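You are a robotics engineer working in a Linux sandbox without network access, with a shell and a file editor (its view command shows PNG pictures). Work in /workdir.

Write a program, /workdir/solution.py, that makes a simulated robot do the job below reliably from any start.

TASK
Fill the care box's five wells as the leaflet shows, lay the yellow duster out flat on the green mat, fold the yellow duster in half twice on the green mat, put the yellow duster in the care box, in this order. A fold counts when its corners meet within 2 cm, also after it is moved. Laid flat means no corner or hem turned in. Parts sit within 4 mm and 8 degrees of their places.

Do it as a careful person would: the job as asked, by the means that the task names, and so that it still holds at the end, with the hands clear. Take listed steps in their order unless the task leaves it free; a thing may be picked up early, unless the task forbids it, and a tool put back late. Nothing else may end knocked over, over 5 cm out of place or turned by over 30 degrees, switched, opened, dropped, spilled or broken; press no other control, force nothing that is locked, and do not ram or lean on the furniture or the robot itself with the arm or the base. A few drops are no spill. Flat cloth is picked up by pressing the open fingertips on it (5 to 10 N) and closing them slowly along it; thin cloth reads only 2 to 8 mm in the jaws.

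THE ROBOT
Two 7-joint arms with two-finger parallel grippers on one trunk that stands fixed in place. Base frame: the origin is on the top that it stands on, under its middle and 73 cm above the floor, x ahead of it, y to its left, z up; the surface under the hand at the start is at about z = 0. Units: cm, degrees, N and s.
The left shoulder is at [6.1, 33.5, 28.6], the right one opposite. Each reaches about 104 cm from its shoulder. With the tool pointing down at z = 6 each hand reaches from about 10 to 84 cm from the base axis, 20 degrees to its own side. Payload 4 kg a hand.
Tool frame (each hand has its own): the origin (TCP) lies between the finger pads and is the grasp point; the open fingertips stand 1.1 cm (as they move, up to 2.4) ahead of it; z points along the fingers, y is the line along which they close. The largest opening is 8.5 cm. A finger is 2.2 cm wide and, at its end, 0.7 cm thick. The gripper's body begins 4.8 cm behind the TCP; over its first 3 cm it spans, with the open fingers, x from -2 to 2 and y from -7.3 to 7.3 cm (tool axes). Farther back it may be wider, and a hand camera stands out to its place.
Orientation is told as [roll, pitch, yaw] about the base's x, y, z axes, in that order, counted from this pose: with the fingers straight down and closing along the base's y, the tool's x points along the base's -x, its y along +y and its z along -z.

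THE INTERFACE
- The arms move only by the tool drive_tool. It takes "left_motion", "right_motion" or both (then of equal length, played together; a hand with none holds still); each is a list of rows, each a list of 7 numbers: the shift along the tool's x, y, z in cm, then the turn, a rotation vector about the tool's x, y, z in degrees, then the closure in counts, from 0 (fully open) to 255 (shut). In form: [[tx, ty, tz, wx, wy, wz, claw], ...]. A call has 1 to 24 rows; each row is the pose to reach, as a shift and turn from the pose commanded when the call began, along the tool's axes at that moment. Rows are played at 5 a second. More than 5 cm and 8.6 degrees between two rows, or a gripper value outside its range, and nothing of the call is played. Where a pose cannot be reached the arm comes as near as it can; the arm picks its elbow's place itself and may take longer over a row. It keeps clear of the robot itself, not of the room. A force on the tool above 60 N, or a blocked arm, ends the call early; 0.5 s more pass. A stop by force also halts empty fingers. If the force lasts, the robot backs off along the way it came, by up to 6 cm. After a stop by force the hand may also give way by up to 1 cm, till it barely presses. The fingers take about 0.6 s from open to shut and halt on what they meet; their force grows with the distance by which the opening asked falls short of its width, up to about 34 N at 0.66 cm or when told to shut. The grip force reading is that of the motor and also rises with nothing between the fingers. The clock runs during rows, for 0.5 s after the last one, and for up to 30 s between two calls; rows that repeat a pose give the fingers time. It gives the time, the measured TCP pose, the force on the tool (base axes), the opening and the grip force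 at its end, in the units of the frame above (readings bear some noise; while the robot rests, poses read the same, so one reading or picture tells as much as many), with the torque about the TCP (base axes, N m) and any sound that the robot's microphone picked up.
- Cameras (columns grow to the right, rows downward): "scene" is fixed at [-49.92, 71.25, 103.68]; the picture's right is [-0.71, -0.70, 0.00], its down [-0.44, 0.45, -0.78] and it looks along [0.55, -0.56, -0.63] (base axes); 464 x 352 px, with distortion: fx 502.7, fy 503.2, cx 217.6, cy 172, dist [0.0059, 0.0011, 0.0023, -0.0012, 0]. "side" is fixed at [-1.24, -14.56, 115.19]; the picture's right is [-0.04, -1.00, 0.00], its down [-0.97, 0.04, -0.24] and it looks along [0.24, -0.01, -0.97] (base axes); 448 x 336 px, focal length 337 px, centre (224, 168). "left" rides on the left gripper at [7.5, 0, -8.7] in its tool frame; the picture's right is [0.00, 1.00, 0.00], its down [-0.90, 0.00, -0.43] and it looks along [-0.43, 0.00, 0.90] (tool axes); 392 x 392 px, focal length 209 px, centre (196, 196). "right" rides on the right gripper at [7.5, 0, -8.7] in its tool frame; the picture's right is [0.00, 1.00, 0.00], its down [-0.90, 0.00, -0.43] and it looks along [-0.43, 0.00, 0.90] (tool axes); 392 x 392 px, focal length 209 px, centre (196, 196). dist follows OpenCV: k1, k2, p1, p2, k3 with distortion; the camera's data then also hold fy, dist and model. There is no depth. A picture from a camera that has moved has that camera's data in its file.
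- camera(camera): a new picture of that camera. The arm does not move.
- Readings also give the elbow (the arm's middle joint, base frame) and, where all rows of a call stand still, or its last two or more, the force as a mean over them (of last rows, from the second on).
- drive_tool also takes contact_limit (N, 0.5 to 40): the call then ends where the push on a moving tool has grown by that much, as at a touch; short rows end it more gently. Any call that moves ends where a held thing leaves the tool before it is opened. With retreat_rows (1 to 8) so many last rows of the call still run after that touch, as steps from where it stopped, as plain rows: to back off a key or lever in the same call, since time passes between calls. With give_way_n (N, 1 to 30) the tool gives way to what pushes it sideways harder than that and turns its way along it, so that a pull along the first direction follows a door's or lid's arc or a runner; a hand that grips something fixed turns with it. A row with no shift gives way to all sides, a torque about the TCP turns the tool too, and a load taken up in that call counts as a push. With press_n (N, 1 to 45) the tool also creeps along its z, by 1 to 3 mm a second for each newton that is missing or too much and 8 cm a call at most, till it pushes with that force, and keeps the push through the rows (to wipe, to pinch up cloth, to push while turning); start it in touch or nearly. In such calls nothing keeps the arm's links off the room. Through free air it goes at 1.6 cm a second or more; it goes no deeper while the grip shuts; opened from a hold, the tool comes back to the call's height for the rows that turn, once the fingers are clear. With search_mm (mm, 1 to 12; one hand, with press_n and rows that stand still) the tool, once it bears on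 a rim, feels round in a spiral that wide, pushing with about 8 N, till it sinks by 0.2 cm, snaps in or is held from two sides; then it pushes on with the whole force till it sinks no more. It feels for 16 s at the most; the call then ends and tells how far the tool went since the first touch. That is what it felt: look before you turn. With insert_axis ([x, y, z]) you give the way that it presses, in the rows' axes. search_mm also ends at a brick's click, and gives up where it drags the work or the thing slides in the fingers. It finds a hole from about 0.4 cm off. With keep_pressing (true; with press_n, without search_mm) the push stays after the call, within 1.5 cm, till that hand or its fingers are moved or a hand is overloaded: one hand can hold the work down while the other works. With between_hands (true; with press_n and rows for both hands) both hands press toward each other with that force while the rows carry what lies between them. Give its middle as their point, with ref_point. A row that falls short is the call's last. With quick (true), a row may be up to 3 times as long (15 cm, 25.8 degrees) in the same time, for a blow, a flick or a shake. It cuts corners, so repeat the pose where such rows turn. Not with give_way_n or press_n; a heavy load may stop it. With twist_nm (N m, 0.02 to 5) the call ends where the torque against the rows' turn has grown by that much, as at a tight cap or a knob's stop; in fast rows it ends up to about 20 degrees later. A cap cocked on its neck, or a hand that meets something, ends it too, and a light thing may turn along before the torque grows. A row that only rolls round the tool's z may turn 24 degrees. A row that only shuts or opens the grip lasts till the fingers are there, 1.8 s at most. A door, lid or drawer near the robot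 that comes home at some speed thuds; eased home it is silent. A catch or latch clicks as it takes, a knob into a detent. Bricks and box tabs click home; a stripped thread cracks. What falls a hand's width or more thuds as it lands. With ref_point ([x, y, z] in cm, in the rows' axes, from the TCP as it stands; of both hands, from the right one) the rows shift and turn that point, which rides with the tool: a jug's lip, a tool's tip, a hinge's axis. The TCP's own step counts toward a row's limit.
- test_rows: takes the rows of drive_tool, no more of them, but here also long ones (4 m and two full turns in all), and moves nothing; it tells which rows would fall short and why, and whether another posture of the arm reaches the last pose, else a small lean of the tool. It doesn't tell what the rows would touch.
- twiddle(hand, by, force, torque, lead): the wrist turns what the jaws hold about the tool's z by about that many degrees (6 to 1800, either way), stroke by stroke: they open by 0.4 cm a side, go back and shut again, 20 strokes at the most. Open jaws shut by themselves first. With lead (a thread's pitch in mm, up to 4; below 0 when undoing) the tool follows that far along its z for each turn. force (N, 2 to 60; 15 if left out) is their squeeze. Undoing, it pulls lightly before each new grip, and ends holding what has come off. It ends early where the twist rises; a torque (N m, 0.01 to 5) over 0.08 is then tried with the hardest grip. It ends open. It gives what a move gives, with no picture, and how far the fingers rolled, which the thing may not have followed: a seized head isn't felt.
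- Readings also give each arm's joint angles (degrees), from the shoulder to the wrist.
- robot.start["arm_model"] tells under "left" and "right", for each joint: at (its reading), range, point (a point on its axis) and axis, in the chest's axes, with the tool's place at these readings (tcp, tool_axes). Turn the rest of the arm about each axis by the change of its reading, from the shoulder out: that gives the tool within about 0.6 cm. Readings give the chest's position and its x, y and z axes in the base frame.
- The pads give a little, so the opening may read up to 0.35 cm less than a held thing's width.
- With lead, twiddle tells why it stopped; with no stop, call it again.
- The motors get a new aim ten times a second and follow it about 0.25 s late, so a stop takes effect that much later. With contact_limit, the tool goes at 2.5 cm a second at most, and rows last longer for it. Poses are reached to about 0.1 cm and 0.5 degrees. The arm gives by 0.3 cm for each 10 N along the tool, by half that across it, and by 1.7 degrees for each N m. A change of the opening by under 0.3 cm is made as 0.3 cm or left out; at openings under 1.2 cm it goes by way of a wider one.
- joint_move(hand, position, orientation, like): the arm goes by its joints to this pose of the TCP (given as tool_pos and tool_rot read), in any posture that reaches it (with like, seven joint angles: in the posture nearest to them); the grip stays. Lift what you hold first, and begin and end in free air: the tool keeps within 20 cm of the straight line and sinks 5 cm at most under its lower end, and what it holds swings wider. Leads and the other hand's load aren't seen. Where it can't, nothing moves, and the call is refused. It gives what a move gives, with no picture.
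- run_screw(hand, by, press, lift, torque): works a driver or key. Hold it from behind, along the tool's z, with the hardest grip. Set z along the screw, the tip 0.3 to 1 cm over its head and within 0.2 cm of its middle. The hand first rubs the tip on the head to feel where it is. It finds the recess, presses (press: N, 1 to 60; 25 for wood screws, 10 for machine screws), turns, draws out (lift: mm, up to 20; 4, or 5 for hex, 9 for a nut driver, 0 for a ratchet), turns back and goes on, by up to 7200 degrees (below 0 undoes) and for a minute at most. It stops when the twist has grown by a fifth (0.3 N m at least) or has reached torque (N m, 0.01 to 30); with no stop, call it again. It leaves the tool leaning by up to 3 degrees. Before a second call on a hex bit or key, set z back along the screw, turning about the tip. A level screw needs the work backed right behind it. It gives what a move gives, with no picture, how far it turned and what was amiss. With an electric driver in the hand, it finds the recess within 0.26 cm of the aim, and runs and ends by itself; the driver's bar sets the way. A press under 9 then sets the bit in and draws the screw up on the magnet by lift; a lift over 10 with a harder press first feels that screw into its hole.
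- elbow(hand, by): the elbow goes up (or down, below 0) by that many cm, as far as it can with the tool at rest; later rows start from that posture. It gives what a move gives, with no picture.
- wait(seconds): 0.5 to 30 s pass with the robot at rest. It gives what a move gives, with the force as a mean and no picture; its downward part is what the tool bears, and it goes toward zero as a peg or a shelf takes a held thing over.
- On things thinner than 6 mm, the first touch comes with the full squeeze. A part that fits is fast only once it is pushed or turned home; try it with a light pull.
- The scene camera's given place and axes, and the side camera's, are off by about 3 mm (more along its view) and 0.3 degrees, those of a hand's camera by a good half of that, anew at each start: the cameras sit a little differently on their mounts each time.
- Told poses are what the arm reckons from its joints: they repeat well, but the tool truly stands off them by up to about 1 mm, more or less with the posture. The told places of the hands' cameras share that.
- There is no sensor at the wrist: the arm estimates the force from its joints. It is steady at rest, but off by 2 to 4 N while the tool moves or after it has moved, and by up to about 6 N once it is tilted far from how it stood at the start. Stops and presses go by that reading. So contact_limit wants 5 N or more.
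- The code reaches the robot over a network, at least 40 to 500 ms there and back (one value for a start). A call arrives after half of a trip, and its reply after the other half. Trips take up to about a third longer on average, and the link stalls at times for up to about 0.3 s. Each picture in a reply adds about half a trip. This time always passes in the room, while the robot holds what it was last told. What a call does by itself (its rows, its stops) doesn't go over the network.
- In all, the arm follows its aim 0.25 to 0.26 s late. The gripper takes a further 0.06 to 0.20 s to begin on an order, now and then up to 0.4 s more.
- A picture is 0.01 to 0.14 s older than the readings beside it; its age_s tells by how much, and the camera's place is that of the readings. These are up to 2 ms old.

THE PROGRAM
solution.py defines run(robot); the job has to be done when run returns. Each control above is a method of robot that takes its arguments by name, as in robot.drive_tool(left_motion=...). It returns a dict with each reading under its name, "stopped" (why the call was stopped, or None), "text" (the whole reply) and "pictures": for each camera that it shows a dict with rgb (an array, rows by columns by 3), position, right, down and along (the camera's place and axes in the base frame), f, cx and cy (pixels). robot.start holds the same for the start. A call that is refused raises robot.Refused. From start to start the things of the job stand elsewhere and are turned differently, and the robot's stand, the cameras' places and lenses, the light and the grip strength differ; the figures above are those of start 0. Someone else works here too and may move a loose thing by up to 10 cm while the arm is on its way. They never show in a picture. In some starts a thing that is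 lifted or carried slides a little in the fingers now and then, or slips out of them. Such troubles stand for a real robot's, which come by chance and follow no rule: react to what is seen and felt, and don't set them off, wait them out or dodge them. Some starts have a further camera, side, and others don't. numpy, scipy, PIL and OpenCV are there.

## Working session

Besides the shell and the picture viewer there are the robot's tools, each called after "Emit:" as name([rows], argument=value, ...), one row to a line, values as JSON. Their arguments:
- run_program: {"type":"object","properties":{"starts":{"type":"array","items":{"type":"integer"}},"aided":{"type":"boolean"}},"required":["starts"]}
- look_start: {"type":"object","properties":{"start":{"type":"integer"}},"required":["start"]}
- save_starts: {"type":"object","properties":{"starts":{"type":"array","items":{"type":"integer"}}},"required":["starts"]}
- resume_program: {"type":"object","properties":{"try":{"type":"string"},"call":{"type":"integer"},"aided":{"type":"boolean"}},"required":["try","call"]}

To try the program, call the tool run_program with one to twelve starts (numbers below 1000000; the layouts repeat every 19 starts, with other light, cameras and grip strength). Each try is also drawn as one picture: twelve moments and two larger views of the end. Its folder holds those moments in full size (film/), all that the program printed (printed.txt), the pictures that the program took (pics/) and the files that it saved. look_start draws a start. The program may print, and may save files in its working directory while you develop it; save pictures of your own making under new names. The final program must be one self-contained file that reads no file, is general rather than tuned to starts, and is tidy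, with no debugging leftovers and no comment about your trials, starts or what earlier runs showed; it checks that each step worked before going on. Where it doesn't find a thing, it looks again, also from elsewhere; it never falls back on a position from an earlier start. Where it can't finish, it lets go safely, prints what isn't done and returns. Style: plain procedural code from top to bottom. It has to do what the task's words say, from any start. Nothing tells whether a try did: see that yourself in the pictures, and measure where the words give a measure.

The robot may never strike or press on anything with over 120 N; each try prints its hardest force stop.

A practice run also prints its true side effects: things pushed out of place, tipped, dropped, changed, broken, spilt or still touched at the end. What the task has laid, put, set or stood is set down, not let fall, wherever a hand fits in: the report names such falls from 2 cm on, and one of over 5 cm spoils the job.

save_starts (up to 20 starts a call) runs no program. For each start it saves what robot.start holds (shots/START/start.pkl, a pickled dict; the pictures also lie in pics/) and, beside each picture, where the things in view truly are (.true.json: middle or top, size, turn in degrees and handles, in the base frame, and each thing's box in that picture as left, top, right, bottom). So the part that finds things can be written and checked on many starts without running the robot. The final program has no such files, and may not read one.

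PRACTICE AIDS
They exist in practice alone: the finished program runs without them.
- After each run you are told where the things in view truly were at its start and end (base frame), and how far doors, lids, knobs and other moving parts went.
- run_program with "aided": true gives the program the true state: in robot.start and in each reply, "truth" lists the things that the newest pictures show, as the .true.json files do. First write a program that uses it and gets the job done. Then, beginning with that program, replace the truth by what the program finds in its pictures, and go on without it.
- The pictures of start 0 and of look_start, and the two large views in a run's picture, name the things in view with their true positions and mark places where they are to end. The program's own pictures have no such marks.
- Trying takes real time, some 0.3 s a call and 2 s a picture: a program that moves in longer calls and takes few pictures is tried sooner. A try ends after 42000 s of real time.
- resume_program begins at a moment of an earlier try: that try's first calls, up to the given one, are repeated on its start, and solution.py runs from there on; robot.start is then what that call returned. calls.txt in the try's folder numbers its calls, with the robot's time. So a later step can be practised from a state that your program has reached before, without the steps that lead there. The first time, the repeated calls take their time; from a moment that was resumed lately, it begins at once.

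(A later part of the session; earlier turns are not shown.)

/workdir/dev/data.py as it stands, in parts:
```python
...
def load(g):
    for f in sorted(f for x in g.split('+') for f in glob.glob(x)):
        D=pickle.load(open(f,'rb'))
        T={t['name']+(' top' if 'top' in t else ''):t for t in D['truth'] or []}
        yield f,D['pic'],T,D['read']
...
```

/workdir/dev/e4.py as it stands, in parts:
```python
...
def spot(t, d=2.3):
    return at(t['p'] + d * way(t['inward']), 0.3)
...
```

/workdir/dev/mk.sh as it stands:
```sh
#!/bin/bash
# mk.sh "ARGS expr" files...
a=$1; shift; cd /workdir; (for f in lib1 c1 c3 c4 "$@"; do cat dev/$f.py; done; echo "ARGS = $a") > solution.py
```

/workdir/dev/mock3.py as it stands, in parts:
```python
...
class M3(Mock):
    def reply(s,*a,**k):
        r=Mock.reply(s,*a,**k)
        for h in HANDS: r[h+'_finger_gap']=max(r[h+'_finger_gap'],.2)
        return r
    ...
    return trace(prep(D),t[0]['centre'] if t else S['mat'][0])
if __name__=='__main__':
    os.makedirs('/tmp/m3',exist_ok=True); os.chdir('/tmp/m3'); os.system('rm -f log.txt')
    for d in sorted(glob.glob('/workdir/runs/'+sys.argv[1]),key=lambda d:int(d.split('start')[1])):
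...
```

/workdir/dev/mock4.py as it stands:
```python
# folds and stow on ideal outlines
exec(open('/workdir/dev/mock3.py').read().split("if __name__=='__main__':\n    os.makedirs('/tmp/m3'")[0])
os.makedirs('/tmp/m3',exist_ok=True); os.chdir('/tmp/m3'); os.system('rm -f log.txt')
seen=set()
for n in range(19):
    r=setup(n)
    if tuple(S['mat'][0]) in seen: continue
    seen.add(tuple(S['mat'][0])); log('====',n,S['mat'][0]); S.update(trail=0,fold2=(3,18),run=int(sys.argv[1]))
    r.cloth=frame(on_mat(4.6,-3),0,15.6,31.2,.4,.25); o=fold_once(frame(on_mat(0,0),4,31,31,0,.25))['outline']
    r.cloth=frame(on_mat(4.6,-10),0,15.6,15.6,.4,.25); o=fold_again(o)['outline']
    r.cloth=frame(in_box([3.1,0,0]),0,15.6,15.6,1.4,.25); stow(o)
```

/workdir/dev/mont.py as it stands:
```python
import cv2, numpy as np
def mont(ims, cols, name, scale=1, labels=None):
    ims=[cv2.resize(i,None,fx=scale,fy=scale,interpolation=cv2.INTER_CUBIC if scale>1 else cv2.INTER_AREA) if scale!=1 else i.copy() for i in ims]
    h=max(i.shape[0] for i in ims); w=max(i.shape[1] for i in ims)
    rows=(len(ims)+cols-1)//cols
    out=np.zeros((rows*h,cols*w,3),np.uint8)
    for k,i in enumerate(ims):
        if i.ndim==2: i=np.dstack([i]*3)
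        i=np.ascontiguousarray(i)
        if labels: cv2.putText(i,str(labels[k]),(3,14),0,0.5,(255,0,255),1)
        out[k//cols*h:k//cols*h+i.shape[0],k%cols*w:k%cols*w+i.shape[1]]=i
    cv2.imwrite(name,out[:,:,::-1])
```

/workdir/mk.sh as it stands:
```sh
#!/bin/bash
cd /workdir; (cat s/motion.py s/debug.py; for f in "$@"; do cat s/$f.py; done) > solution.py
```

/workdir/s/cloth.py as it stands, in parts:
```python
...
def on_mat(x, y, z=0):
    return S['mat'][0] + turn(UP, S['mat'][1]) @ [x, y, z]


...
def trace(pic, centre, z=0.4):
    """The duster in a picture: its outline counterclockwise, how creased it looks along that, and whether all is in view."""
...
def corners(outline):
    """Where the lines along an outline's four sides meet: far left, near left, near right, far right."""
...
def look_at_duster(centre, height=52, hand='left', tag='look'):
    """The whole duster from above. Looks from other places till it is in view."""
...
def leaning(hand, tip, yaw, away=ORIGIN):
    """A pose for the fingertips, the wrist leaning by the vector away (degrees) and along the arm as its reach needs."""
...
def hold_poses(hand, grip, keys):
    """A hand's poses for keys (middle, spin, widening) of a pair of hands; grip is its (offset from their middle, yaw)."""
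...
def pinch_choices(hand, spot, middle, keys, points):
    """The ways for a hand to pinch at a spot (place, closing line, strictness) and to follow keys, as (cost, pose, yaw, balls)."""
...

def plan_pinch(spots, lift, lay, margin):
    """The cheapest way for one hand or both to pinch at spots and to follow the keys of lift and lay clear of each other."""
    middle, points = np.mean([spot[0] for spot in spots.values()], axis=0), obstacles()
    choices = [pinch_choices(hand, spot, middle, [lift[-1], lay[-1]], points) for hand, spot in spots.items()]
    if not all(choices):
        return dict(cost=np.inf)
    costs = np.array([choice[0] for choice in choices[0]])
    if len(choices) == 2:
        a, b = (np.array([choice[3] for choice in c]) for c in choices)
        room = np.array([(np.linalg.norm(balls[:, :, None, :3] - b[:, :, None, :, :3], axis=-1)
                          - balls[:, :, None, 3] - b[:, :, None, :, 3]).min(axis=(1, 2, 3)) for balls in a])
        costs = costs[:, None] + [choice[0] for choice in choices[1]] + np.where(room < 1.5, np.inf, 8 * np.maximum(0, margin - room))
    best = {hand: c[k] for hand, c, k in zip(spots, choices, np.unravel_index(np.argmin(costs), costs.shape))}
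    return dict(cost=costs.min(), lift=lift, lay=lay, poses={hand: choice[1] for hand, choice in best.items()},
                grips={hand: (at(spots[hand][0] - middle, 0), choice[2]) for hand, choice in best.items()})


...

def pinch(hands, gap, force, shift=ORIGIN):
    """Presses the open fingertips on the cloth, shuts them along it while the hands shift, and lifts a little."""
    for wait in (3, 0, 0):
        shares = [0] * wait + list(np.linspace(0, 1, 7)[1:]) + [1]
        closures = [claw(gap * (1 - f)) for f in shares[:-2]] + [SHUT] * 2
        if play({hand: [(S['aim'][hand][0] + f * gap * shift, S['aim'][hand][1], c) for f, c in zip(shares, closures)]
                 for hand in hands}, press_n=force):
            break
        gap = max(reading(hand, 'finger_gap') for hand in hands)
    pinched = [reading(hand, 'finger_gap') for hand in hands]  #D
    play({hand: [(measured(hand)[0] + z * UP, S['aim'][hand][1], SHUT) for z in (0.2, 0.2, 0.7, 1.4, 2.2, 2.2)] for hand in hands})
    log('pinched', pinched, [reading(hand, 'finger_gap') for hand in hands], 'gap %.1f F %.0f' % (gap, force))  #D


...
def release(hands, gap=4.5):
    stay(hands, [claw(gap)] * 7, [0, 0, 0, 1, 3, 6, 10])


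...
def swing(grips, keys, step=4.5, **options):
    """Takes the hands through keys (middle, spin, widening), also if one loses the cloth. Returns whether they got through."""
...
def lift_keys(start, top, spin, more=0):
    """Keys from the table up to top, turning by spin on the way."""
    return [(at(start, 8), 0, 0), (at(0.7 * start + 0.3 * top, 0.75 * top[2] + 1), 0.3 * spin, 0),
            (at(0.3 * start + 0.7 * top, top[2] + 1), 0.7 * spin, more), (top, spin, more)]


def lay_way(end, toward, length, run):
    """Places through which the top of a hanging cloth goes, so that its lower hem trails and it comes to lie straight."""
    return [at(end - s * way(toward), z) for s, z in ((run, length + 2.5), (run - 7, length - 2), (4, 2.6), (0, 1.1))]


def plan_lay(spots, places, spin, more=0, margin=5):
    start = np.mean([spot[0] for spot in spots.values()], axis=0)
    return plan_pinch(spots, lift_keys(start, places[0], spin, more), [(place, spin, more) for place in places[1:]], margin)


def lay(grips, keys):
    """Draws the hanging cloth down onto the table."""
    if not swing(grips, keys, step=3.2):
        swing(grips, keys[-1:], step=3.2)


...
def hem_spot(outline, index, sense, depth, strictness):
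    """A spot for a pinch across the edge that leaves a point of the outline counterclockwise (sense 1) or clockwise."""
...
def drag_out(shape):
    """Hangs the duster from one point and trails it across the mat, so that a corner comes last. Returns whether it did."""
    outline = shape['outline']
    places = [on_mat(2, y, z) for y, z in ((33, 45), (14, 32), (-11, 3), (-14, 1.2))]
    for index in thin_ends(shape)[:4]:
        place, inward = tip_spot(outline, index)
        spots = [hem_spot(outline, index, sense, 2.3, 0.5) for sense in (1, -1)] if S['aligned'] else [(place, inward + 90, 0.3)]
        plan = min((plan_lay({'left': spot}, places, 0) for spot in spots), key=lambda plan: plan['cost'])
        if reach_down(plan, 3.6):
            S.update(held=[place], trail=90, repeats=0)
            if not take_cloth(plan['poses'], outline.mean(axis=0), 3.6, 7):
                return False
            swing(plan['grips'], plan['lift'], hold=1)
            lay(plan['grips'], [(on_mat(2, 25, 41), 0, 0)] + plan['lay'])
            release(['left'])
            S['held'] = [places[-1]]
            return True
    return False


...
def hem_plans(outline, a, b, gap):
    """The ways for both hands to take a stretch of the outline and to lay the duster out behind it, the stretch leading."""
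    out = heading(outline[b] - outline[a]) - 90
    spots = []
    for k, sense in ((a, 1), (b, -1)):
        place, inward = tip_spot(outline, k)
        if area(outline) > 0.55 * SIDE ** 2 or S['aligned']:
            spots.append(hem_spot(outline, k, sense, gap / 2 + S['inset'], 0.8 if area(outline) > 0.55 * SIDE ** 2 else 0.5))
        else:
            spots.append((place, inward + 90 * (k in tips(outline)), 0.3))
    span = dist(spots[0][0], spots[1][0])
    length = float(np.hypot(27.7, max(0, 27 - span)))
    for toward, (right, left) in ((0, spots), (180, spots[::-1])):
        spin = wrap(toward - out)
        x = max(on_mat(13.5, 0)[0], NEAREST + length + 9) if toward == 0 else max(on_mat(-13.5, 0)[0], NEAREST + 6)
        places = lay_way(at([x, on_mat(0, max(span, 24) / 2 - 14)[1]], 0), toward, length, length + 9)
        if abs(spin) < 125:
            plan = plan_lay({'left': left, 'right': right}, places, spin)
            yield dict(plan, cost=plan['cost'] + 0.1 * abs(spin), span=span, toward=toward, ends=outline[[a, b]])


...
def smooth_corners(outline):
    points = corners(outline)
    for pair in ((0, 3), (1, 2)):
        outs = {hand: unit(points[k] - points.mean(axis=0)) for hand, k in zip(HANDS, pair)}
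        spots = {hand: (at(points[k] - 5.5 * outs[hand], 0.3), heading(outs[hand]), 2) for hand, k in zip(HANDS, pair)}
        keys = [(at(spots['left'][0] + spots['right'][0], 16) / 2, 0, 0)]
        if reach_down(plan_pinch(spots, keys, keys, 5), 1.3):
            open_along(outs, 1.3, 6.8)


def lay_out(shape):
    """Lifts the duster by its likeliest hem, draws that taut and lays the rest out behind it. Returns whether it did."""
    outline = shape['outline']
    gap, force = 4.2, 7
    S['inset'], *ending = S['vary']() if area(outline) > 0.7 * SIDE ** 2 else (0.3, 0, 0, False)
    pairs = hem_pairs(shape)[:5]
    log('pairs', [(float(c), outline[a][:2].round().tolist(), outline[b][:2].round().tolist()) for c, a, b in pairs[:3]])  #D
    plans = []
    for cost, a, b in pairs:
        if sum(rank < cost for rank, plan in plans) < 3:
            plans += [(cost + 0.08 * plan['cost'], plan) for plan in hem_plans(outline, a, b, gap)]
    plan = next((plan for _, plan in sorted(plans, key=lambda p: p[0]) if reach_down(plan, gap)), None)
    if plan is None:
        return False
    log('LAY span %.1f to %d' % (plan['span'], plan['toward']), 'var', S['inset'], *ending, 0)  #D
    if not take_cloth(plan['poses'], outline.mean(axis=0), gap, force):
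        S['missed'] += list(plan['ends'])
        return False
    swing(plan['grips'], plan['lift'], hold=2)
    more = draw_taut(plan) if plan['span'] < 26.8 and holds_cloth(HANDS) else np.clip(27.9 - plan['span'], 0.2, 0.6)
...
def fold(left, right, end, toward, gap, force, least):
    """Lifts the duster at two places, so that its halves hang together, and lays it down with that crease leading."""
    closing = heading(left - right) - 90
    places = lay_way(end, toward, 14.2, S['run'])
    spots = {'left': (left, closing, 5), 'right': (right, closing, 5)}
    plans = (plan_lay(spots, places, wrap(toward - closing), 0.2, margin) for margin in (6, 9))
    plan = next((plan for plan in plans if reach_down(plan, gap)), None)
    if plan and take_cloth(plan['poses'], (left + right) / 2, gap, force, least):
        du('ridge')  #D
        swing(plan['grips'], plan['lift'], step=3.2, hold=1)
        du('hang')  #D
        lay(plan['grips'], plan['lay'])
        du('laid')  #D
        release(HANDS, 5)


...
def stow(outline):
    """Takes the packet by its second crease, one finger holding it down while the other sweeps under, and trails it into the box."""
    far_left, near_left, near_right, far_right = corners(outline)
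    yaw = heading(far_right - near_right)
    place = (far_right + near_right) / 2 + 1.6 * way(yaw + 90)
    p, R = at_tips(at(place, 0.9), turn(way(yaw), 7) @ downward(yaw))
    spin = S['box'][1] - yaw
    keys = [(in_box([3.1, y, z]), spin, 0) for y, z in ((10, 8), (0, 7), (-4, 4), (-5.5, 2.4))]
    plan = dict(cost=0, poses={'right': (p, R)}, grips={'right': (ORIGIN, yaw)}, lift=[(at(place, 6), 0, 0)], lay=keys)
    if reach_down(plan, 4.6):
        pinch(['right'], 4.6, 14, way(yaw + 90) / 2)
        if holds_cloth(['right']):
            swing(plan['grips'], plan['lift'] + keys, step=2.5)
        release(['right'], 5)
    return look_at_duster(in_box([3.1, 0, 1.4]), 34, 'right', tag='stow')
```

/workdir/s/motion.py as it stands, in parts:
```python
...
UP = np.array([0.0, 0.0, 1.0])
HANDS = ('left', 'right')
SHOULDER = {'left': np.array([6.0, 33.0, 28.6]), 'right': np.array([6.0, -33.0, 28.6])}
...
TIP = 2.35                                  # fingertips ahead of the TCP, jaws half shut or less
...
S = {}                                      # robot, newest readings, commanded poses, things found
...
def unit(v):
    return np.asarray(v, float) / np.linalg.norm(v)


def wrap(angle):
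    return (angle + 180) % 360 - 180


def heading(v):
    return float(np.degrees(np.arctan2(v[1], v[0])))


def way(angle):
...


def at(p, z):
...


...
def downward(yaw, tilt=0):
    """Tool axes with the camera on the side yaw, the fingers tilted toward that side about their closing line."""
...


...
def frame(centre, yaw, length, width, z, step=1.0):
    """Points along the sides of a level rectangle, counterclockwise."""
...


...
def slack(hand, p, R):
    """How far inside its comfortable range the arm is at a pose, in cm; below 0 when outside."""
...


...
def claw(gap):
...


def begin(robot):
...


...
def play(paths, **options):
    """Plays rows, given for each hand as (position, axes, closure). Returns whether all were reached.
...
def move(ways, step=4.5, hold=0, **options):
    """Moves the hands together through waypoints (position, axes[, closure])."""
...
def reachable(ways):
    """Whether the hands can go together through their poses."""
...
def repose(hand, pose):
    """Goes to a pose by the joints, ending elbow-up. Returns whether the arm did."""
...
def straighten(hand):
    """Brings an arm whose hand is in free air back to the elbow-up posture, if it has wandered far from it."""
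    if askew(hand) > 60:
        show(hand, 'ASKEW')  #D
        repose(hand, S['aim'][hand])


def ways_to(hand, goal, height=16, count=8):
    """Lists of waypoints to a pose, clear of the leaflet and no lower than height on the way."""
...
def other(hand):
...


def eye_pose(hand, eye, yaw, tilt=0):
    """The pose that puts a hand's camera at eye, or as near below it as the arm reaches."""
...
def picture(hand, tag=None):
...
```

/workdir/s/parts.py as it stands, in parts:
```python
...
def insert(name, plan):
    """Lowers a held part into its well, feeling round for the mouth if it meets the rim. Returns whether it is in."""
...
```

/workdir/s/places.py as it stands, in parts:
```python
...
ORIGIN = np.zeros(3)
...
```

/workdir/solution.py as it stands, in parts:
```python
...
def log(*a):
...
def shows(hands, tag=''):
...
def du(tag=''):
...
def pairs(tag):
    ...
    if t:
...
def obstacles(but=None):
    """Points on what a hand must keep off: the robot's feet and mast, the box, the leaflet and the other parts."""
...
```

```bash
cd /workdir; for n in 9 17 7; do echo == $n; grep 'pinched\|area\|LAY\|taut' runs/026_start$n/log.txt | cut -d']' -f2- | cut -c1-70 | awk '{printf "%s |", $0} /area/{print ""}' | head -12; done; python3 dev/t8.py 'runs/026_start9+runs/026_start17+runs/026_start7' op0,op1,op2,op3,op4,op5,op6 0.8 24; cat dev/cloth_v2.py | grep -n -A22 'def take_cloth'
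```

```text
== 9
 area 298 sides, cuts [13.4 22.7 19.  20.8] [0.7 2.3 4.8 1.2] |
 pinched [0.49] [0.27] gap 3.6 F 7 | area 429 sides, cuts [41.6  8.5 28.1 21.2] [3.4 0.8 2.2 3.7] |
 LAY span 20.6 to 180 var 0.3 0 0 False 0 | pinched [0.41, 0.49] [0.41, 0.49] gap 4.2 F 7 | taut 20.6 -> 22.3 | area 423 sides, cuts [43.8  5.5 29.5 22.8] [2.7 0.1 0.9 3.7] |
 LAY span 27.0 to 0 var 0.3 0 0 False 0 | pinched [0.49, 0.27] [0.43, 0.27] gap 4.2 F 7 | area 443 sides, cuts [24.4 16.5 25.5 30.3] [0.1 0.6 0.2 1.4] |
 LAY span 17.4 to 180 var 0.3 0 0 False 0 | pinched [0.24, 0.49] [0.24, 0.27] gap 4.2 F 7 | taut 17.4 -> 18.6 | area 511 sides, cuts [25.5  6.2 30.8 50.9] [0.6 2.8 5.3 3.8] |
 LAY span 24.2 to 180 var 0.3 0 0 False 0 | pinched [0.27, 0.43] [0.27, 0.41] gap 4.2 F 7 | taut 24.2 -> 26.0 | area 460 sides, cuts [46.2 26.8  6.5 25. ] [2.4 1.3 0.  2.6] |
 LAY span 23.1 to 0 var 0.3 0 0 False 0 | pinched [0.32, 0.41] [0.32, 0.35] gap 4.2 F 7 | taut 23.1 -> 24.5 | area 456 sides, cuts [25.1 43.8 23.1  9.1] [2.4 1.3 0.3 0.3] |
 LAY span 27.8 to 180 var 0.3 0 0 False 0 | pinched [0.27, 0.32] [0.27, 0.32] gap 4.2 F 7 | area 493 sides, cuts [ 9.7 23.  46.9 27. ] [0.4 3.5 2.9 2.5] |
 LAY span 25.8 to 0 var 0.3 0 0 False 0 | pinched [0.19, 0.27] [0.19, 0.27] gap 4.2 F 7 | taut 25.8 -> 27.7 | area 933 sides, cuts [29.9 31.  31.5 30.5] [1.8 0.7 0.6 1.7] |
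 area 949 sides, cuts [30.5 30.5 31.5 31.1] [0.9 0.5 0.4 1.6] |
 LAY span 27.5 to 180 var -0.1 0 0 True 0 | pinched [0.16, 0.32] [0.16, 0.27] gap 4.2 F 7 | area 948 sides, cuts [31.3 30.3 31.4 30.4] [0.7 1.3 0.3 0.7] |
 area 953 sides, cuts [30.8 30.3 31.3 31.2] [0.5 1.3 0.2 0.5] |
== 17
 area 297 sides, cuts [ 9.9 20.7 17.3 31.4] [2.3 2.2 3.7 2.6] |
 pinched [0.32] [0.2] gap 3.6 F 7 | area 352 sides, cuts [16.2 22.6 38.6 13.4] [2.5 4.3 3.8 1.3] |
 LAY span 27.3 to 180 var 0.3 0 0 False 0 | pinched [0.32, 0.56] [0.32, 0.52] gap 4.2 F 7 | area 452 sides, cuts [11.8 22.6 36.8 22.9] [1.1 2.6 1.7 1.7] |
 LAY span 22.9 to 0 var 0.3 0 0 False 0 | pinched [0.84, 0.24] [0.8, 0.24] gap 4.2 F 7 | taut 22.9 -> 25.0 | area 451 sides, cuts [28.2  1.9 35.9 30.3] [1.7 0.1 3.7 1.4] |
 LAY span 27.8 to 180 var 0.3 0 0 False 0 | pinched [0.32, 0.64] [0.32, 0.32] gap 4.2 F 7 | area 468 sides, cuts [14.3 20.4 35.8 24.8] [1.2 2.7 1.7 2.1] |
 LAY span 24.9 to 0 var 0.3 0 0 False 0 | pinched [0.52, 0.24] [0.4, 0.24] gap 4.2 F 7 | taut 24.9 -> 26.0 | area 458 sides, cuts [25.2  6.8 31.8 29.4] [1.7 0.  2.9 1.5] |
 LAY span 22.2 to 0 var 0.3 0 0 False 0 | pinched [0.64, 0.2] [0.24, 0.2] gap 4.2 F 7 | taut 22.2 -> 25.7 | area 946 sides, cuts [31.1 30.  30.9 31.5] [0.5 0.4 0.6 1.5] |
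 area 982 sides, cuts [31.4 31.  31.3 31.6] [0.2 0.4 0.3 0.2] |
 pinched [0.24, 0.24] [0.24, 0.24] gap 4.6 F 7 | area 503 sides, cuts [31.5 15.4 32.3 16.1] [0.1 0.7 0.3 0.1] |
 pinched [0.56, 0.84] [0.24, 0.36] gap 3.8 F 25 | area 255 sides, cuts [16.1 15.6 15.7 16.6] [0.3 0.3 0.3 0.7] |
 pinched [1.08] [0.36] gap 4.6 F 14 | area 249 sides, cuts [15.8 16.4 15.8 15.3] [0.7 0.3 0.1 0.3] |
== 7
 area 261 sides, cuts [ 6.3 25.4 16.  28.5] [1.  3.7 3.3 1.1] |
 pinched [0.27] [0.27] gap 3.6 F 7 | area 351 sides, cuts [53.1 34.6  5.5 29.7] [8.9 0.5 2.  7.2] |
 LAY span 20.5 to 180 var 0.3 0 0 False 0 | pinched [0.33, 0.81] [0.33, 0.24] gap 4.2 F 7 | taut 20.5 -> 22.2 | area 785 sides, cuts [29.4 31.1 25.7 26.7] [1.  0.1 0.5 2.5] |
 LAY span 26.4 to 180 var -0.1 25 0 False 0 | pinched [1.17, 0.51] [1.17, 0.33] gap 4.2 F 7 | taut 26.4 -> 31.9 | area 274 sides, cuts [11.  38.2  6.8 35.4] [0.7 0.9 0.9 0.9] |
 LAY span 31.2 to 180 var 0.3 0 0 False 0 | pinched [0.48, 0.24] [0.45, 0.24] gap 4.2 F 7 | area 506 sides, cuts [10.6 26.6 44.6 22.8] [0.6 2.5 1.5 1. ] |
 LAY span 26.5 to 180 var 0.3 0 0 False 0 | pinched [0.96, 0.39] [0.96, 0.24] gap 4.2 F 7 | taut 26.5 -> 30.1 | area 455 sides, cuts [26.6 24.  39.   8.6] [0.6 0.1 1.5 1.7] |
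 LAY span 14.8 to 0 var 0.3 0 0 False 0 | pinched [0.0, 0.48] [0.0, 0.21] gap 4.2 F 7 | pinched [0.39] [0.36] gap 4.5 F 9 | taut 14.8 -> 15.3 | area 766 sides, cuts [19.6 30.5 32.6 31.2] [0.8 0.6 2.3 1.4] |
 LAY span 26.0 to 180 var -0.1 0 0 False 0 | pinched [0.36, 0.27] [0.36, 0.27] gap 4.2 F 7 | taut 26.0 -> 28.8 | area 923 sides, cuts [30.7 29.2 31.4 30.5] [0.4 0.8 0.7 0.8] |
 area 955 sides, cuts [30.7 30.  31.4 31.7] [0.3 0.5 0.5 0.6] |
 LAY span 27.1 to 0 var -0.1 0 0 False 0 | pinched [0.45, 0.48] [0.24, 0.24] gap 4.2 F 7 | area 933 sides, cuts [31.2 29.3 31.4 30.5] [0.  0.7 0.4 0.9] |
 area 960 sides, cuts [30.8 30.2 31.7 31.2] [0.4 0.3 0.3 0.4] |
 pinched [0.21, 0.24] [0.21, 0.24] gap 4.6 F 7 | area 494 sides, cuts [31.4 15.4 33.2 15.4] [0.6 1.8 1.1 0.1] |
206:def take_cloth(poses, centre, gap, force, layers=(0.1, 9)):
207-    """Pinches the cloth in each hand. A hand whose jaws read outside layers tries again. Returns whether all hold some."""
208-    if not reach_down(poses, gap):
209-        return False
210-    pinch(list(poses), gap, force)
211-    for hand, (p, R) in poses.items():
212-        for attempt in (1, 2, 3):
213-            bite = reading(hand, 'finger_gap')
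214-            if layers[0] < bite < (layers[1] if attempt < 3 else 9):
215-                break
216-            inward, opening, push = (0.6, gap + 0.4 * attempt, force + 2) if bite < layers[0] + 0.01 else (-0.6, 2.6, force - 2)
217-            p = p + inward * way(heading(centre - p))
218-            stay([hand], [claw(opening)] * 3, [-0.8, -0.8, 0.5])
219-            move({hand: [(p + 0.3 * UP, R)]}, step=1)
220-            pinch([hand], opening, push)
221-    if all(holds_cloth(hand) for hand in poses):
222-        return True
223-    release(list(poses))
224-    return False
225-
226-
227-def swing(grips, keys, step=4.5, **options):
228-    """Takes the hands that hold the cloth through keys (middle, spin, widening). Returns whether they got through."""
```

View /workdir/v/a.png

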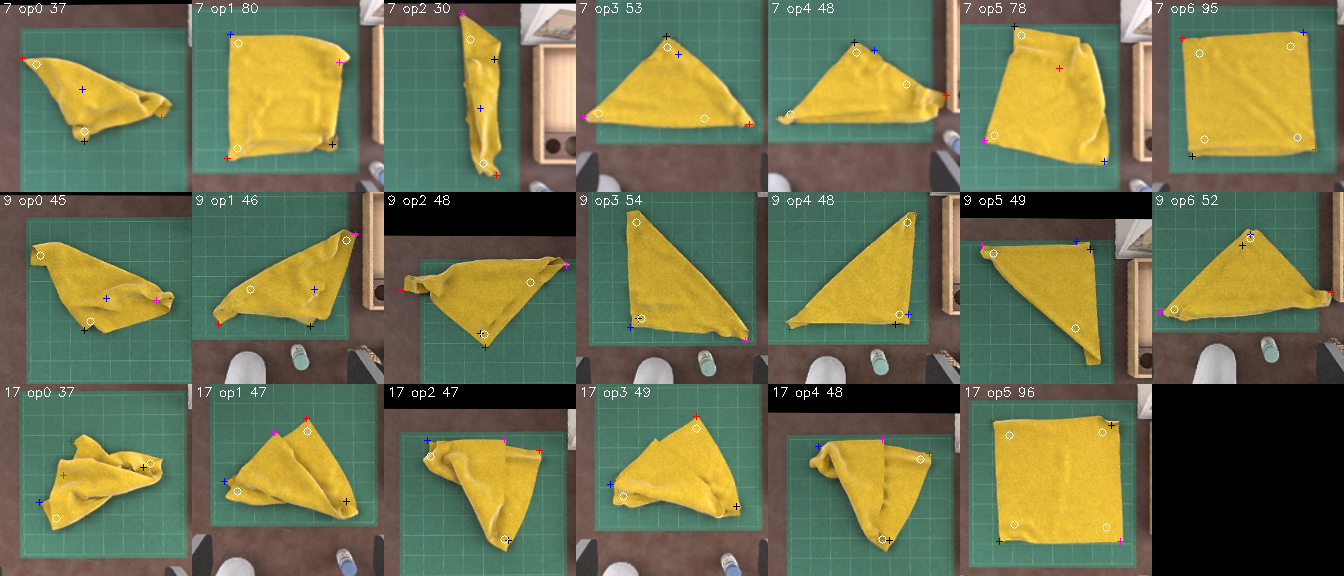

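```bash
cd /workdir; cp s/cloth.py dev/cloth_v3.py; python3 - <<'E'
import re
s=open('s/cloth.py').read()
old=s[s.index("def plan_pinch("):s.index("def pinch(")]
new='''def pinch_plans(spots, lift, lay, margin=5):
    """Ways for one hand or both to pinch at spots and to follow the keys of lift and lay clear of each other.

    The cheapest comes first; each of the others has a wrist turned differently.
    """
    middle, points = np.mean([spot[0] for spot in spots.values()], axis=0), obstacles()
    choices = [pinch_choices(hand, spot, middle, [lift[-1], lay[-1]], points) for hand, spot in spots.items()]
    if not all(choices):
        return
    costs = sum(np.meshgrid(*([choice[0] for choice in c] for c in choices), indexing='ij'))
    yaws = np.array(np.meshgrid(*([choice[2] for choice in c] for c in choices), indexing='ij'))
    if len(choices) == 2:
        a, b = (np.array([choice[3] for choice in c]) for c in choices)
        room = np.array([(np.linalg.norm(balls[:, :, None, :3] - b[:, :, None, :, :3], axis=-1)
                          - balls[:, :, None, 3] - b[:, :, None, :, 3]).min(axis=(1, 2, 3)) for balls in a])
        costs = costs + np.where(room < 1.5, np.inf, 8 * np.maximum(0, margin - room))
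    for _ in range(4):
        if costs.min() < np.inf:
            best = {hand: c[k] for hand, c, k in zip(spots, choices, np.unravel_index(np.argmin(costs), costs.shape))}
            yield dict(cost=costs.min(), lift=lift, lay=lay, poses={hand: choice[1] for hand, choice in best.items()},
                       grips={hand: (at(spots[hand][0] - middle, 0), choice[2]) for hand, choice in best.items()})
            costs[np.all([np.abs(wrap(y - choice[2])) < 40 for y, choice in zip(yaws, best.values())], axis=0)] = np.inf


def reach_down(plan, gap):
    """Sets the fingertips just above the cloth, if the arms can follow the whole plan. Returns whether it did."""
    poses = plan['poses']
    log('GRIPS', *(p + TIP * R[:, 2] for p, R in poses.values()), 'cost %.0f spin %.0f' % (plan['cost'], plan['lift'][-1][1]), *[(round(wrap(g[1])), round(np.degrees(np.arcsin(poses[h][1][2, 0])))) for h, g in plan['grips'].items()])  #D
    ways = {}
    for hand, (p, R) in poses.items():
        beside = p + 9 * UP + unit(SHOULDER[hand] * [0, 1, 0]) * 10 * (len(poses) - 1)
        path = next(ways_to(hand, (beside if slack(hand, beside, R) > 0 else p + 9 * UP, R)), None)
        if path is None:
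            return False
        ways[hand] = path[:-1] + [(p + 6 * UP, R, claw(gap))]
    return (reachable({hand: path + [poses[hand]] + hold_poses(hand, plan['grips'][hand], plan['lift'] + plan['lay'])
                       for hand, path in ways.items()})
            and move(ways, hold=2) and move({hand: [(p + 0.3 * UP, R)] for hand, (p, R) in poses.items()}, step=2.5))


def first_reached(plans, gap):
    return next((plan for plan in plans if reach_down(plan, gap)), None)


'''
s=s.replace(old,new)
s=s.replace('''def plan_lay(spots, places, spin, more=0, margin=5):
    start = np.mean([spot[0] for spot in spots.values()], axis=0)
    return plan_pinch(''','''def lay_plans(spots, places, spin, more=0, margin=5):
    start = np.mean([spot[0] for spot in spots.values()], axis=0)
    return pinch_plans(''')
s=s.replace('''        spots = [hem_spot(outline, index, sense, 2.3, 0.5) for sense in (1, -1)] if S['aligned'] else [(place, inward + 90, 0.3)]
        plan = min((plan_lay({'left': spot}, places, 0) for spot in spots), key=lambda plan: plan['cost'])
        if reach_down(plan, 3.6):
''','''        plans = [plan for sense in (1, -1) for plan in lay_plans({'left': hem_spot(outline, index, sense, 2.3, 0.5)}, places, 0)]
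        plan = first_reached(sorted(plans, key=lambda plan: plan['cost'])[:3], 3.6)
        if plan:
''')
s=s.replace('''        if abs(spin) < 125:
            plan = plan_lay({'left': left, 'right': right}, places, spin)
            yield''','''        for plan in lay_plans({'left': left, 'right': right}, places, spin) if abs(spin) < 125 else ():
            yield''')
s=s.replace("if reach_down(plan_pinch(spots, keys, keys, 5), 1.3):","if first_reached(pinch_plans(spots, keys, keys), 1.3):")
s=s.replace("if sum(rank < cost for rank, plan in plans) < 3:","if sum(rank < cost for rank, plan in plans) < 6:")
s=s.replace("plan = next((plan for _, plan in sorted(plans, key=lambda p: p[0]) if reach_down(plan, gap)), None)","plan = first_reached((plan for _, plan in sorted(plans, key=lambda p: p[0])[:12]), gap)")
s=s.replace('''    plans = (plan_lay(spots, places, wrap(toward - closing), 0.2, margin) for margin in (6, 9))
    plan = next((plan for plan in plans if reach_down(plan, gap)), None)
''','''    plan = first_reached((plan for margin in (6, 9) for plan in lay_plans(spots, places, wrap(toward - closing), 0.2, margin)), gap)
''')
open('s/cloth.py','w').write(s)
m=open('s/motion.py').read()
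m=m.replace('''        repose(hand, S['aim'][hand])
''','''        side = SHOULDER[hand] * [0, 1, 0] / 33
        places = [np.array([x, 0, z]) + y * side for x, y, z in ((42, 42, 34), (26, 68, 34), (50, 24, 36))]
        any(repose(hand, pose) for pose in [S['aim'][hand]] + [(p, downward(heading(p - SHOULDER[hand]))) for p in places])
''')
open('s/motion.py','w').write(m)
E
cat > s/x4.py <<'E'


def setup(robot, mat):
    begin(robot)
    S.update(mat=(at(mat, 0), 0.0), box=(at(mat, 0) + [1.5, -37, 0], 0.0), parts={}, trail=0, run=23)


def fold_x(outline, gap, force, near_in=2.0, far_in=2.3, more=0.2, run=23, pics=True, rows=6):
    far_left, near_left, near_right, far_right = corners(outline)
    far, near = (far_left + far_right) / 2, (near_left + near_right) / 2
    inward = unit(near - far)
    left, right = at(far + far_in * inward, 0.55), at(near - near_in * inward, 0.55)
    closing = heading(left - right) - 90
    places = lay_way(on_mat(4.6, -16), -90, 14.2, run)
    spots = {'left': (left, closing, 5), 'right': (right, closing, 5)}
    plan = first_reached((plan for margin in (6, 9) for plan in lay_plans(spots, places, wrap(-90 - closing), more, margin)), gap)
    pinch(HANDS, gap, force)
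    du('ridge'); shows(HANDS)
    if pics: picture('right', 'ridge_r'); picture('left', 'ridge_l')
    swing(plan['grips'], plan['lift'], step=3.2, hold=1)
    du('hang'); shows(HANDS)
    if pics: picture('right', 'hang_r'); picture('left', 'hang_l')
    lay(plan['grips'], plan['lay'])
    du('laid'); shows(HANDS)
    if pics: picture('right', 'laid_r')
    release(HANDS, 5)
    du('free')
    shape = look_at_duster(on_mat(4.6, -10, 0.7), 28, 'right', tag='fold2'); pairs('fold2')
    return shape


def run(robot):
    setup(robot, [39.4, 33.5])
    shape = trace(picture('left', 'start'), on_mat(4.6, -3)); du('start'); log(corners(shape['outline']).tolist())
    fold_x(shape['outline'], *ARGS)
    print(open('log.txt').read())
E
cat > mk4.sh <<'E'
#!/bin/bash
cd /workdir; ./mk.sh vision places models parts cloth ${2:-x4}; echo "ARGS = $1" >> solution.py
E
chmod +x mk4.sh; ./mk.sh vision places models parts cloth x3; python3 dev/mock4.py 23; grep 'GRIPS\|====' /tmp/m3/log.txt | cut -c1-150 | head -16; ./mk4.sh '(4.6, 18)'
```

```text
[ 18.5|   0|6] ==== 0 [39.5  8.5  0. ]
[ 18.5|   1|6] GRIPS [38.46 21.96  0.3 ] [40.34 -4.97  0.3 ] cost 7 spin -4 (94, 0) (94, 0)
[ 55.8|   1|19] GRIPS [49.6   5.5   0.55] [38.3   5.5   0.85] cost 23 spin 0 (0, 0) (-180, -16)
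[126.5|   1|45] GRIPS [44.1  -7.57  0.9 ] cost 0 spin 0 (0, 0)
[ 18.5|   2|61] ==== 1 [39.5 13.5  0. ]
[ 18.5|   2|61] GRIPS [38.46 26.96  0.3 ] [40.34  0.03  0.3 ] cost 7 spin -4 (94, 0) (94, 0)
[ 55.8|   3|74] GRIPS [49.6  10.5   0.55] [38.3  10.5   0.85] cost 22 spin 0 (0, 0) (-180, -16)
[126.3|   3|100] GRIPS [44.1  -2.57  0.9 ] cost 0 spin 0 (0, 0)
[ 18.7|   4|116] ==== 2 [39.5 23.5  0. ]
[ 18.7|   4|116] GRIPS [38.46 36.96  0.3 ] [40.34 10.03  0.3 ] cost 5 spin -4 (94, 0) (94, 0)
[ 56.0|   4|129] GRIPS [49.6 20.5  0.7] [38.3 20.5  0.7] cost 22 spin 0 (0, -8) (-180, -8)
[125.9|   4|155] GRIPS [44.1   7.42  0.9 ] cost 0 spin 0 (0, 0)
[ 19.1|   5|177] ==== 4 [39.5 33.5  0. ]
[ 19.1|   5|177] GRIPS [38.46 46.96  0.3 ] [40.34 20.03  0.3 ] cost 5 spin -4 (94, 0) (94, 0)
[ 56.8|   6|190] GRIPS [49.6  30.5   0.55] [38.3 30.5  0.7] cost 27 spin 0 (0, 0) (-180, -8)
[127.1|   6|216] GRIPS [44.1  17.42  0.9 ] cost 0 spin 0 (0, 0)
```

Emit:
resume_program(try="025_start10", call=82, aided=true)

```text
start 10: the program ran to its end; ended at 234 s after 20 calls; force stops 0; side effects: none; picture: runs/027_start10/film.png
truly, at the start (base frame, cm): oak oil bottle middle [21.7, -25.6, 5.3], turned 153.0 degrees; beeswax jar middle [1.4, 11.4, 2.4], turned 41.0 degrees; green touch-up pot middle [10.1, 10.2, 2.8], turned 60.0 degrees; blue touch-up pot middle [6.2, -9.4, 2.8], turned -155.0 degrees; cork block middle [17.7, 5.9, 3.5], turned 155.0 degrees; yellow duster middle [37.9, 67.2, 1.8], its own corners [[43.8, 71.5, 0.1], [37.8, 66.5, 0.3], [25.7, 63.7, 0.1], [36.2, 77.9, -0.3]], 31% lying open; green mat top [39.5, 33.5, 0.2], turned -90.0 degrees; care box top [44.1, -3.5, 0.8], turned -90.0 degrees; care box middle [41.0, -3.5, 1.8], turned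 -90.0 degrees; care leaflet middle [65.4, -9.0, 13.3], turned -90.0 degrees
truly, at the end (base frame, cm): oak oil bottle middle [21.7, -25.6, 5.3], turned 153.0 degrees; beeswax jar middle [1.4, 11.4, 2.4], turned 41.0 degrees; green touch-up pot middle [10.1, 10.2, 2.8], turned 60.0 degrees; blue touch-up pot middle [6.2, -9.4, 2.8], turned -155.0 degrees; cork block middle [17.7, 5.9, 3.5], turned 155.0 degrees; yellow duster middle [44.4, 23.7, 0.8], its own corners [[39.2, 32.1, 0.4], [38.3, 32.0, 0.6], [36.0, 30.1, 0.3], [36.8, 31.7, 0.3]], 26% lying open; green mat top [39.5, 33.5, 0.2], turned -90.0 degrees; care box top [44.1, -3.5, 0.8], turned -90.0 degrees; care box middle [41.0, -3.5, 1.8], turned -90.0 degrees; care leaflet middle [65.4, -9.0, 13.3], turned -90.0 degrees
[191.7|1130|1] start duster [[36.8, 46.1, 0.3], [36.3, 46.5, 0.3], [35.9, 14.9, 1.0], [36.5, 14.8, 0.3]] 1.8 0.51
[191.7|1130|1] [[51.818014802815405, 46.66244033408374, 0.0], [36.14588612652629, 46.43481599661314, 0.0], [35.92521727842414, 14.912413815834055, 0.0], [51.90250849649483, 14.101133330559087, 0.0]]
[191.7|1130|1] GRIPS [49.56 30.42  0.55] [38.04 30.64  0.7 ] cost 25 spin 1 (-1, 0) (179, -8)
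[212.5|1266|7] LAG left [49.97 30.49  5.06] [-0.32  0.04 -0.56]
[212.5|1266|7] LAG right [38.26 31.04  5.14] [-0.31 -0.35 -1.  ]
[212.5|1266|7] pinched [0.6, 0.72] [0.43, 0.68] gap 4.6 F 18
[212.5|1266|7] ridge duster [[38.8, 44.6, 0.3], [38.6, 44.8, 0.4], [35.6, 17.2, 1.0], [36.4, 16.8, 0.3]] 3.5 0.44
[212.5|1266|7]  left [49.65, 30.53, 4.5] F [-1.5, -0.9, -2.0] gap 0.43 gf 13.3 q [  6  38   4 108  -4  34   2]
[212.5|1266|7]  right [37.95, 30.69, 4.14] F [1.4, -0.3, 1.7] gap 0.68 gf 11.2 q [ 57  73 -38  37  46  76  98]
[216.1|1310|10] hang duster [[40.4, 41.3, 2.4], [40.1, 41.5, 3.1], [37.2, 38.9, 2.7], [37.4, 41.1, 2.3]] 18.8 0.1
[216.1|1310|10]  left [50.38, 40.52, 19.25] F [-5.9, -4.6, -1.2] gap 0.4 gf 21.7 q [-4 39  7 75 -1 85 11]
[216.1|1310|10]  right [37.59, 39.21, 18.89] F [4.0, -0.9, 1.4] gap 0.65 gf 10.2 q [ 50  54 -39  69  64  35  70]
[219.3|1362|13] laid duster [[39.3, 32.0, 0.4], [38.5, 32.0, 0.6], [36.1, 30.1, 0.3], [37.0, 31.7, 0.3]] 3.1 0.25
[219.3|1362|13]  left [50.59, 17.57, 3.7] F [-5.2, 1.6, -0.3] gap 0.4 gf 21.3 q [ 17  53   3  79  -8  67 -11]
[219.3|1362|13]  right [37.51, 17.59, 3.87] F [5.4, 1.0, 4.4] gap 0.65 gf 9.8 q [ 50  55 -31  84  58  53  73]
[224.0|1405|15] free duster [[39.2, 32.1, 0.4], [38.3, 32.0, 0.6], [36.0, 30.1, 0.3], [36.8, 31.7, 0.3]] 2.5 0.26
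[233.3|1425|20] fold2 duster [[39.2, 32.1, 0.4], [38.3, 32.0, 0.6], [36.0, 30.1, 0.3], [36.8, 31.7, 0.3]] 2.5 0.26
[233.3|1425|20] area 263 sides, cuts [15.3 17.9 16.2 16. ] [0.7 1.2 0.2 0.4]
[233.3|1425|20] RESULT fold2 [0.9, 1.6, 1.8, 2.4, 3.0, 3.8]
```

```bash
cd /workdir; cat > dev/t16.py <<'E'
import sys,glob,pickle,cv2; sys.path.insert(0,'dev')
from mont import mont
fs=[f for d in sys.argv[1].split('+') for f in sorted(glob.glob('runs/'+d+'*/p[0-9]*.pkl')) if any(t in f.split('/')[-1] for t in sys.argv[2].split(','))]
mont([pickle.load(open(f,'rb'))['pic']['rgb'].copy() for f in fs],int(sys.argv[3]),'v/a.png',float(sys.argv[4]),labels=[f[5:8]+' '+f.split('/')[-1][:-4] for f in fs])
E
python3 dev/t16.py 027 p0 4 1
```

```text
(no output)
```

View /workdir/v/a.png

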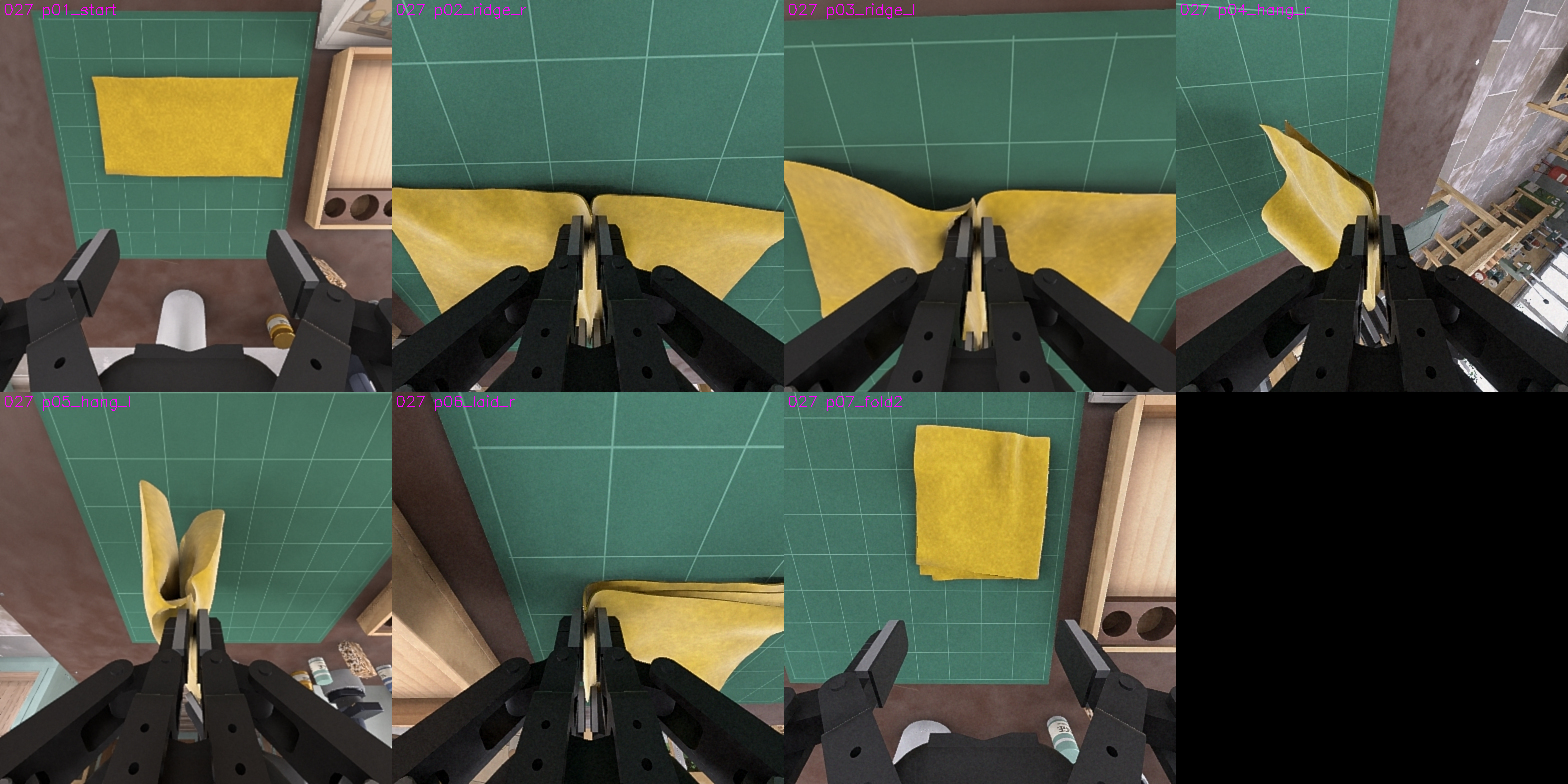

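```bash
cd /workdir; python3 - <<'E'
s=open('s/cloth.py').read()
s=s.replace('''def pinch(hands, gap, force, shift=ORIGIN):
    """Presses the open fingertips on the cloth, shuts them along it while the hands shift, and lifts a little."""''','''def pinch(hands, gap, force, pinning=None):
    """Presses the open fingertips on the cloth, shuts them along it and lifts a little.

    With pinning, a direction for each hand, the finger on that side stays where it is and the other sweeps up to it.
    """''')
s=s.replace('''        if play({hand: [(S['aim'][hand][0] + f * gap * shift, S['aim'][hand][1], c) for f, c in zip(shares, closures)]
                 for hand in hands}, press_n=force):''','''        if play({hand: [(S['aim'][hand][0] + f * gap / 2 * (pinning[hand] if pinning else 0), S['aim'][hand][1], c)
                        for f, c in zip(shares, closures)] for hand in hands}, press_n=force):''')
s=s.replace("pinch(['right'], 4.6, 14, way(yaw + 90) / 2)","pinch(['right'], 4.6, 14, {'right': way(yaw + 90)})")
open('s/cloth.py','w').write(s)
s=open('s/x4.py').read()
s=s.replace('''def run(robot):''','''def fold_y(outline, bite, spare, force, lean=10, offset=1.1, more=0.2, run=23, pics=True):
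    far_left, near_left, near_right, far_right = corners(outline)
    far, near = (far_left + far_right) / 2, (near_left + near_right) / 2
    out = unit(far - near); gap = bite + spare
    yaw = heading(out) + 90
    outs = {'left': out, 'right': -out}
    pins = {h: e + offset * way(yaw) - bite * outs[h] for h, e in (('left', far), ('right', near))}
    poses = {}
    for h in HANDS:
        p, R = leaning(h, at(pins[h] + gap / 2 * outs[h], 0.4), yaw, lean * outs[h])
        poses[h] = p + (gap / 2 + 0.7) * abs(R[2, 1]) * UP, R
        log(h, R[2])
    middle = (pins['left'] + pins['right']) / 2
    places = lay_way(on_mat(4.6, -16), -90, 14.2, run)
    spin = -heading(out)
    plan = dict(cost=0, poses=poses, grips={h: (pins[h] - middle, yaw) for h in HANDS}, lift=lift_keys(middle, places[0], spin, more),
                lay=[(at(place, max(place[2], 1.5)), spin, more) for place in places[1:]])
    if not reach_down(plan, gap): return
    if pics: picture('left', 'down_l')
    pinch(HANDS, gap, force, {h: -outs[h] for h in HANDS})
    du('ridge'); shows(HANDS)
    if pics: picture('right', 'ridge_r'); picture('left', 'ridge_l')
    swing(plan['grips'], plan['lift'], step=3.2, hold=1)
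    du('hang'); shows(HANDS)
    if pics: picture('left', 'hang_l')
    lay(plan['grips'], plan['lay'])
    du('laid'); shows(HANDS)
    if pics: picture('right', 'laid_r'); picture('left', 'laid_l')
    play({h: [(S['aim'][h][0] + g / 2 * outs[h] + z * UP, S['aim'][h][1], claw(g))
              for g, z in ((1.5, 0), (3, 0), (3.5, 0), (3.5, 0), (3.5, 1), (3.5, 3), (3.5, 6), (3.5, 10))] for h in HANDS})
    du('free')
    shape = look_at_duster(on_mat(4.6, -10, 0.7), 28, 'right', tag='fold2'); pairs('fold2')
    return shape


def run(robot):''')
s=s.replace("fold_x(shape['outline'], *ARGS)","ARGS[0](shape['outline'], *ARGS[1:])").replace("; log(corners(shape['outline']).tolist())","")
open('s/x4.py','w').write(s)
E
./mk4.sh '(fold_y, 2.4, 0.9, 10)'; cat > dev/mock5.py <<'E'
exec(open('/workdir/dev/mock3.py').read().split("if __name__=='__main__':\n    os.makedirs('/tmp/m3'")[0].replace('def setup','def setup0'))
os.makedirs('/tmp/m3',exist_ok=True); os.chdir('/tmp/m3'); os.system('rm -f log.txt')
r=setup0(10); r.cloth=frame(on_mat(4.6,-3),0,15.6,31.2,.4,.25); repose('left',eye_pose('left',on_mat(4.6,-3,38),0,8)); r.start=r.reply(); run(r)
E
python3 dev/mock5.py | cut -c1-170
```

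```text
ROOM 1.032563897110708 42.900000000000084
ROOM 1.1367528028293234 46.20000000000012
[ 27.6|   0|9] left [-0.   -0.17 -0.98]
[ 27.6|   0|9] right [ 0.    0.17 -0.98]
[ 27.6|   0|9] GRIPS [51.05 31.6   0.81] [36.95 31.6   0.81] cost 0 spin 0 (90, 0) (90, 0)
[ 46.2|   0|15] pinched [0.2, 0.2] [0.2, 0.2] gap 3.3 F 10
[ 46.2|   0|15]  left [49.86, 31.6, 5.92] F [0.0, 0.0, 0.0] gap 0.2 gf 0.0 q [  2  42   0  96   0  52 -91]
[ 46.2|   0|15]  right [38.14, 31.6, 5.92] F [0.0, 0.0, 0.0] gap 0.2 gf 0.1 q [67 69  0 34 10 73 20]
[ 51.7|   0|18]  left [50.27, 40.5, 18.92] F [0.0, 0.0, 0.0] gap 0.2 gf 0.0 q [ -8  39   0  76   3  84 -83]
[ 51.7|   0|18]  right [37.79, 39.14, 19.12] F [0.0, 0.0, 0.0] gap 0.2 gf 0.1 q [68 47  0 70  9 22 15]
[ 56.5|   1|20]  left [50.26, 17.5, 3.72] F [0.0, 0.0, 0.0] gap 0.2 gf 0.0 q [  16   52    0   80   -6   66 -103]
[ 56.5|   1|20]  right [37.73, 17.49, 3.73] F [0.0, 0.0, 0.0] gap 0.2 gf 0.1 q [67 51  0 84 27 40  3]
[ 67.4|   1|28] LOOK AGAIN [44.  23.5  0.7] True True
[ 71.9|   1|33] area 475 sides, cuts [30.8 15.4 30.8 15.4] [0.2 0.2 0.2 0.2]
```

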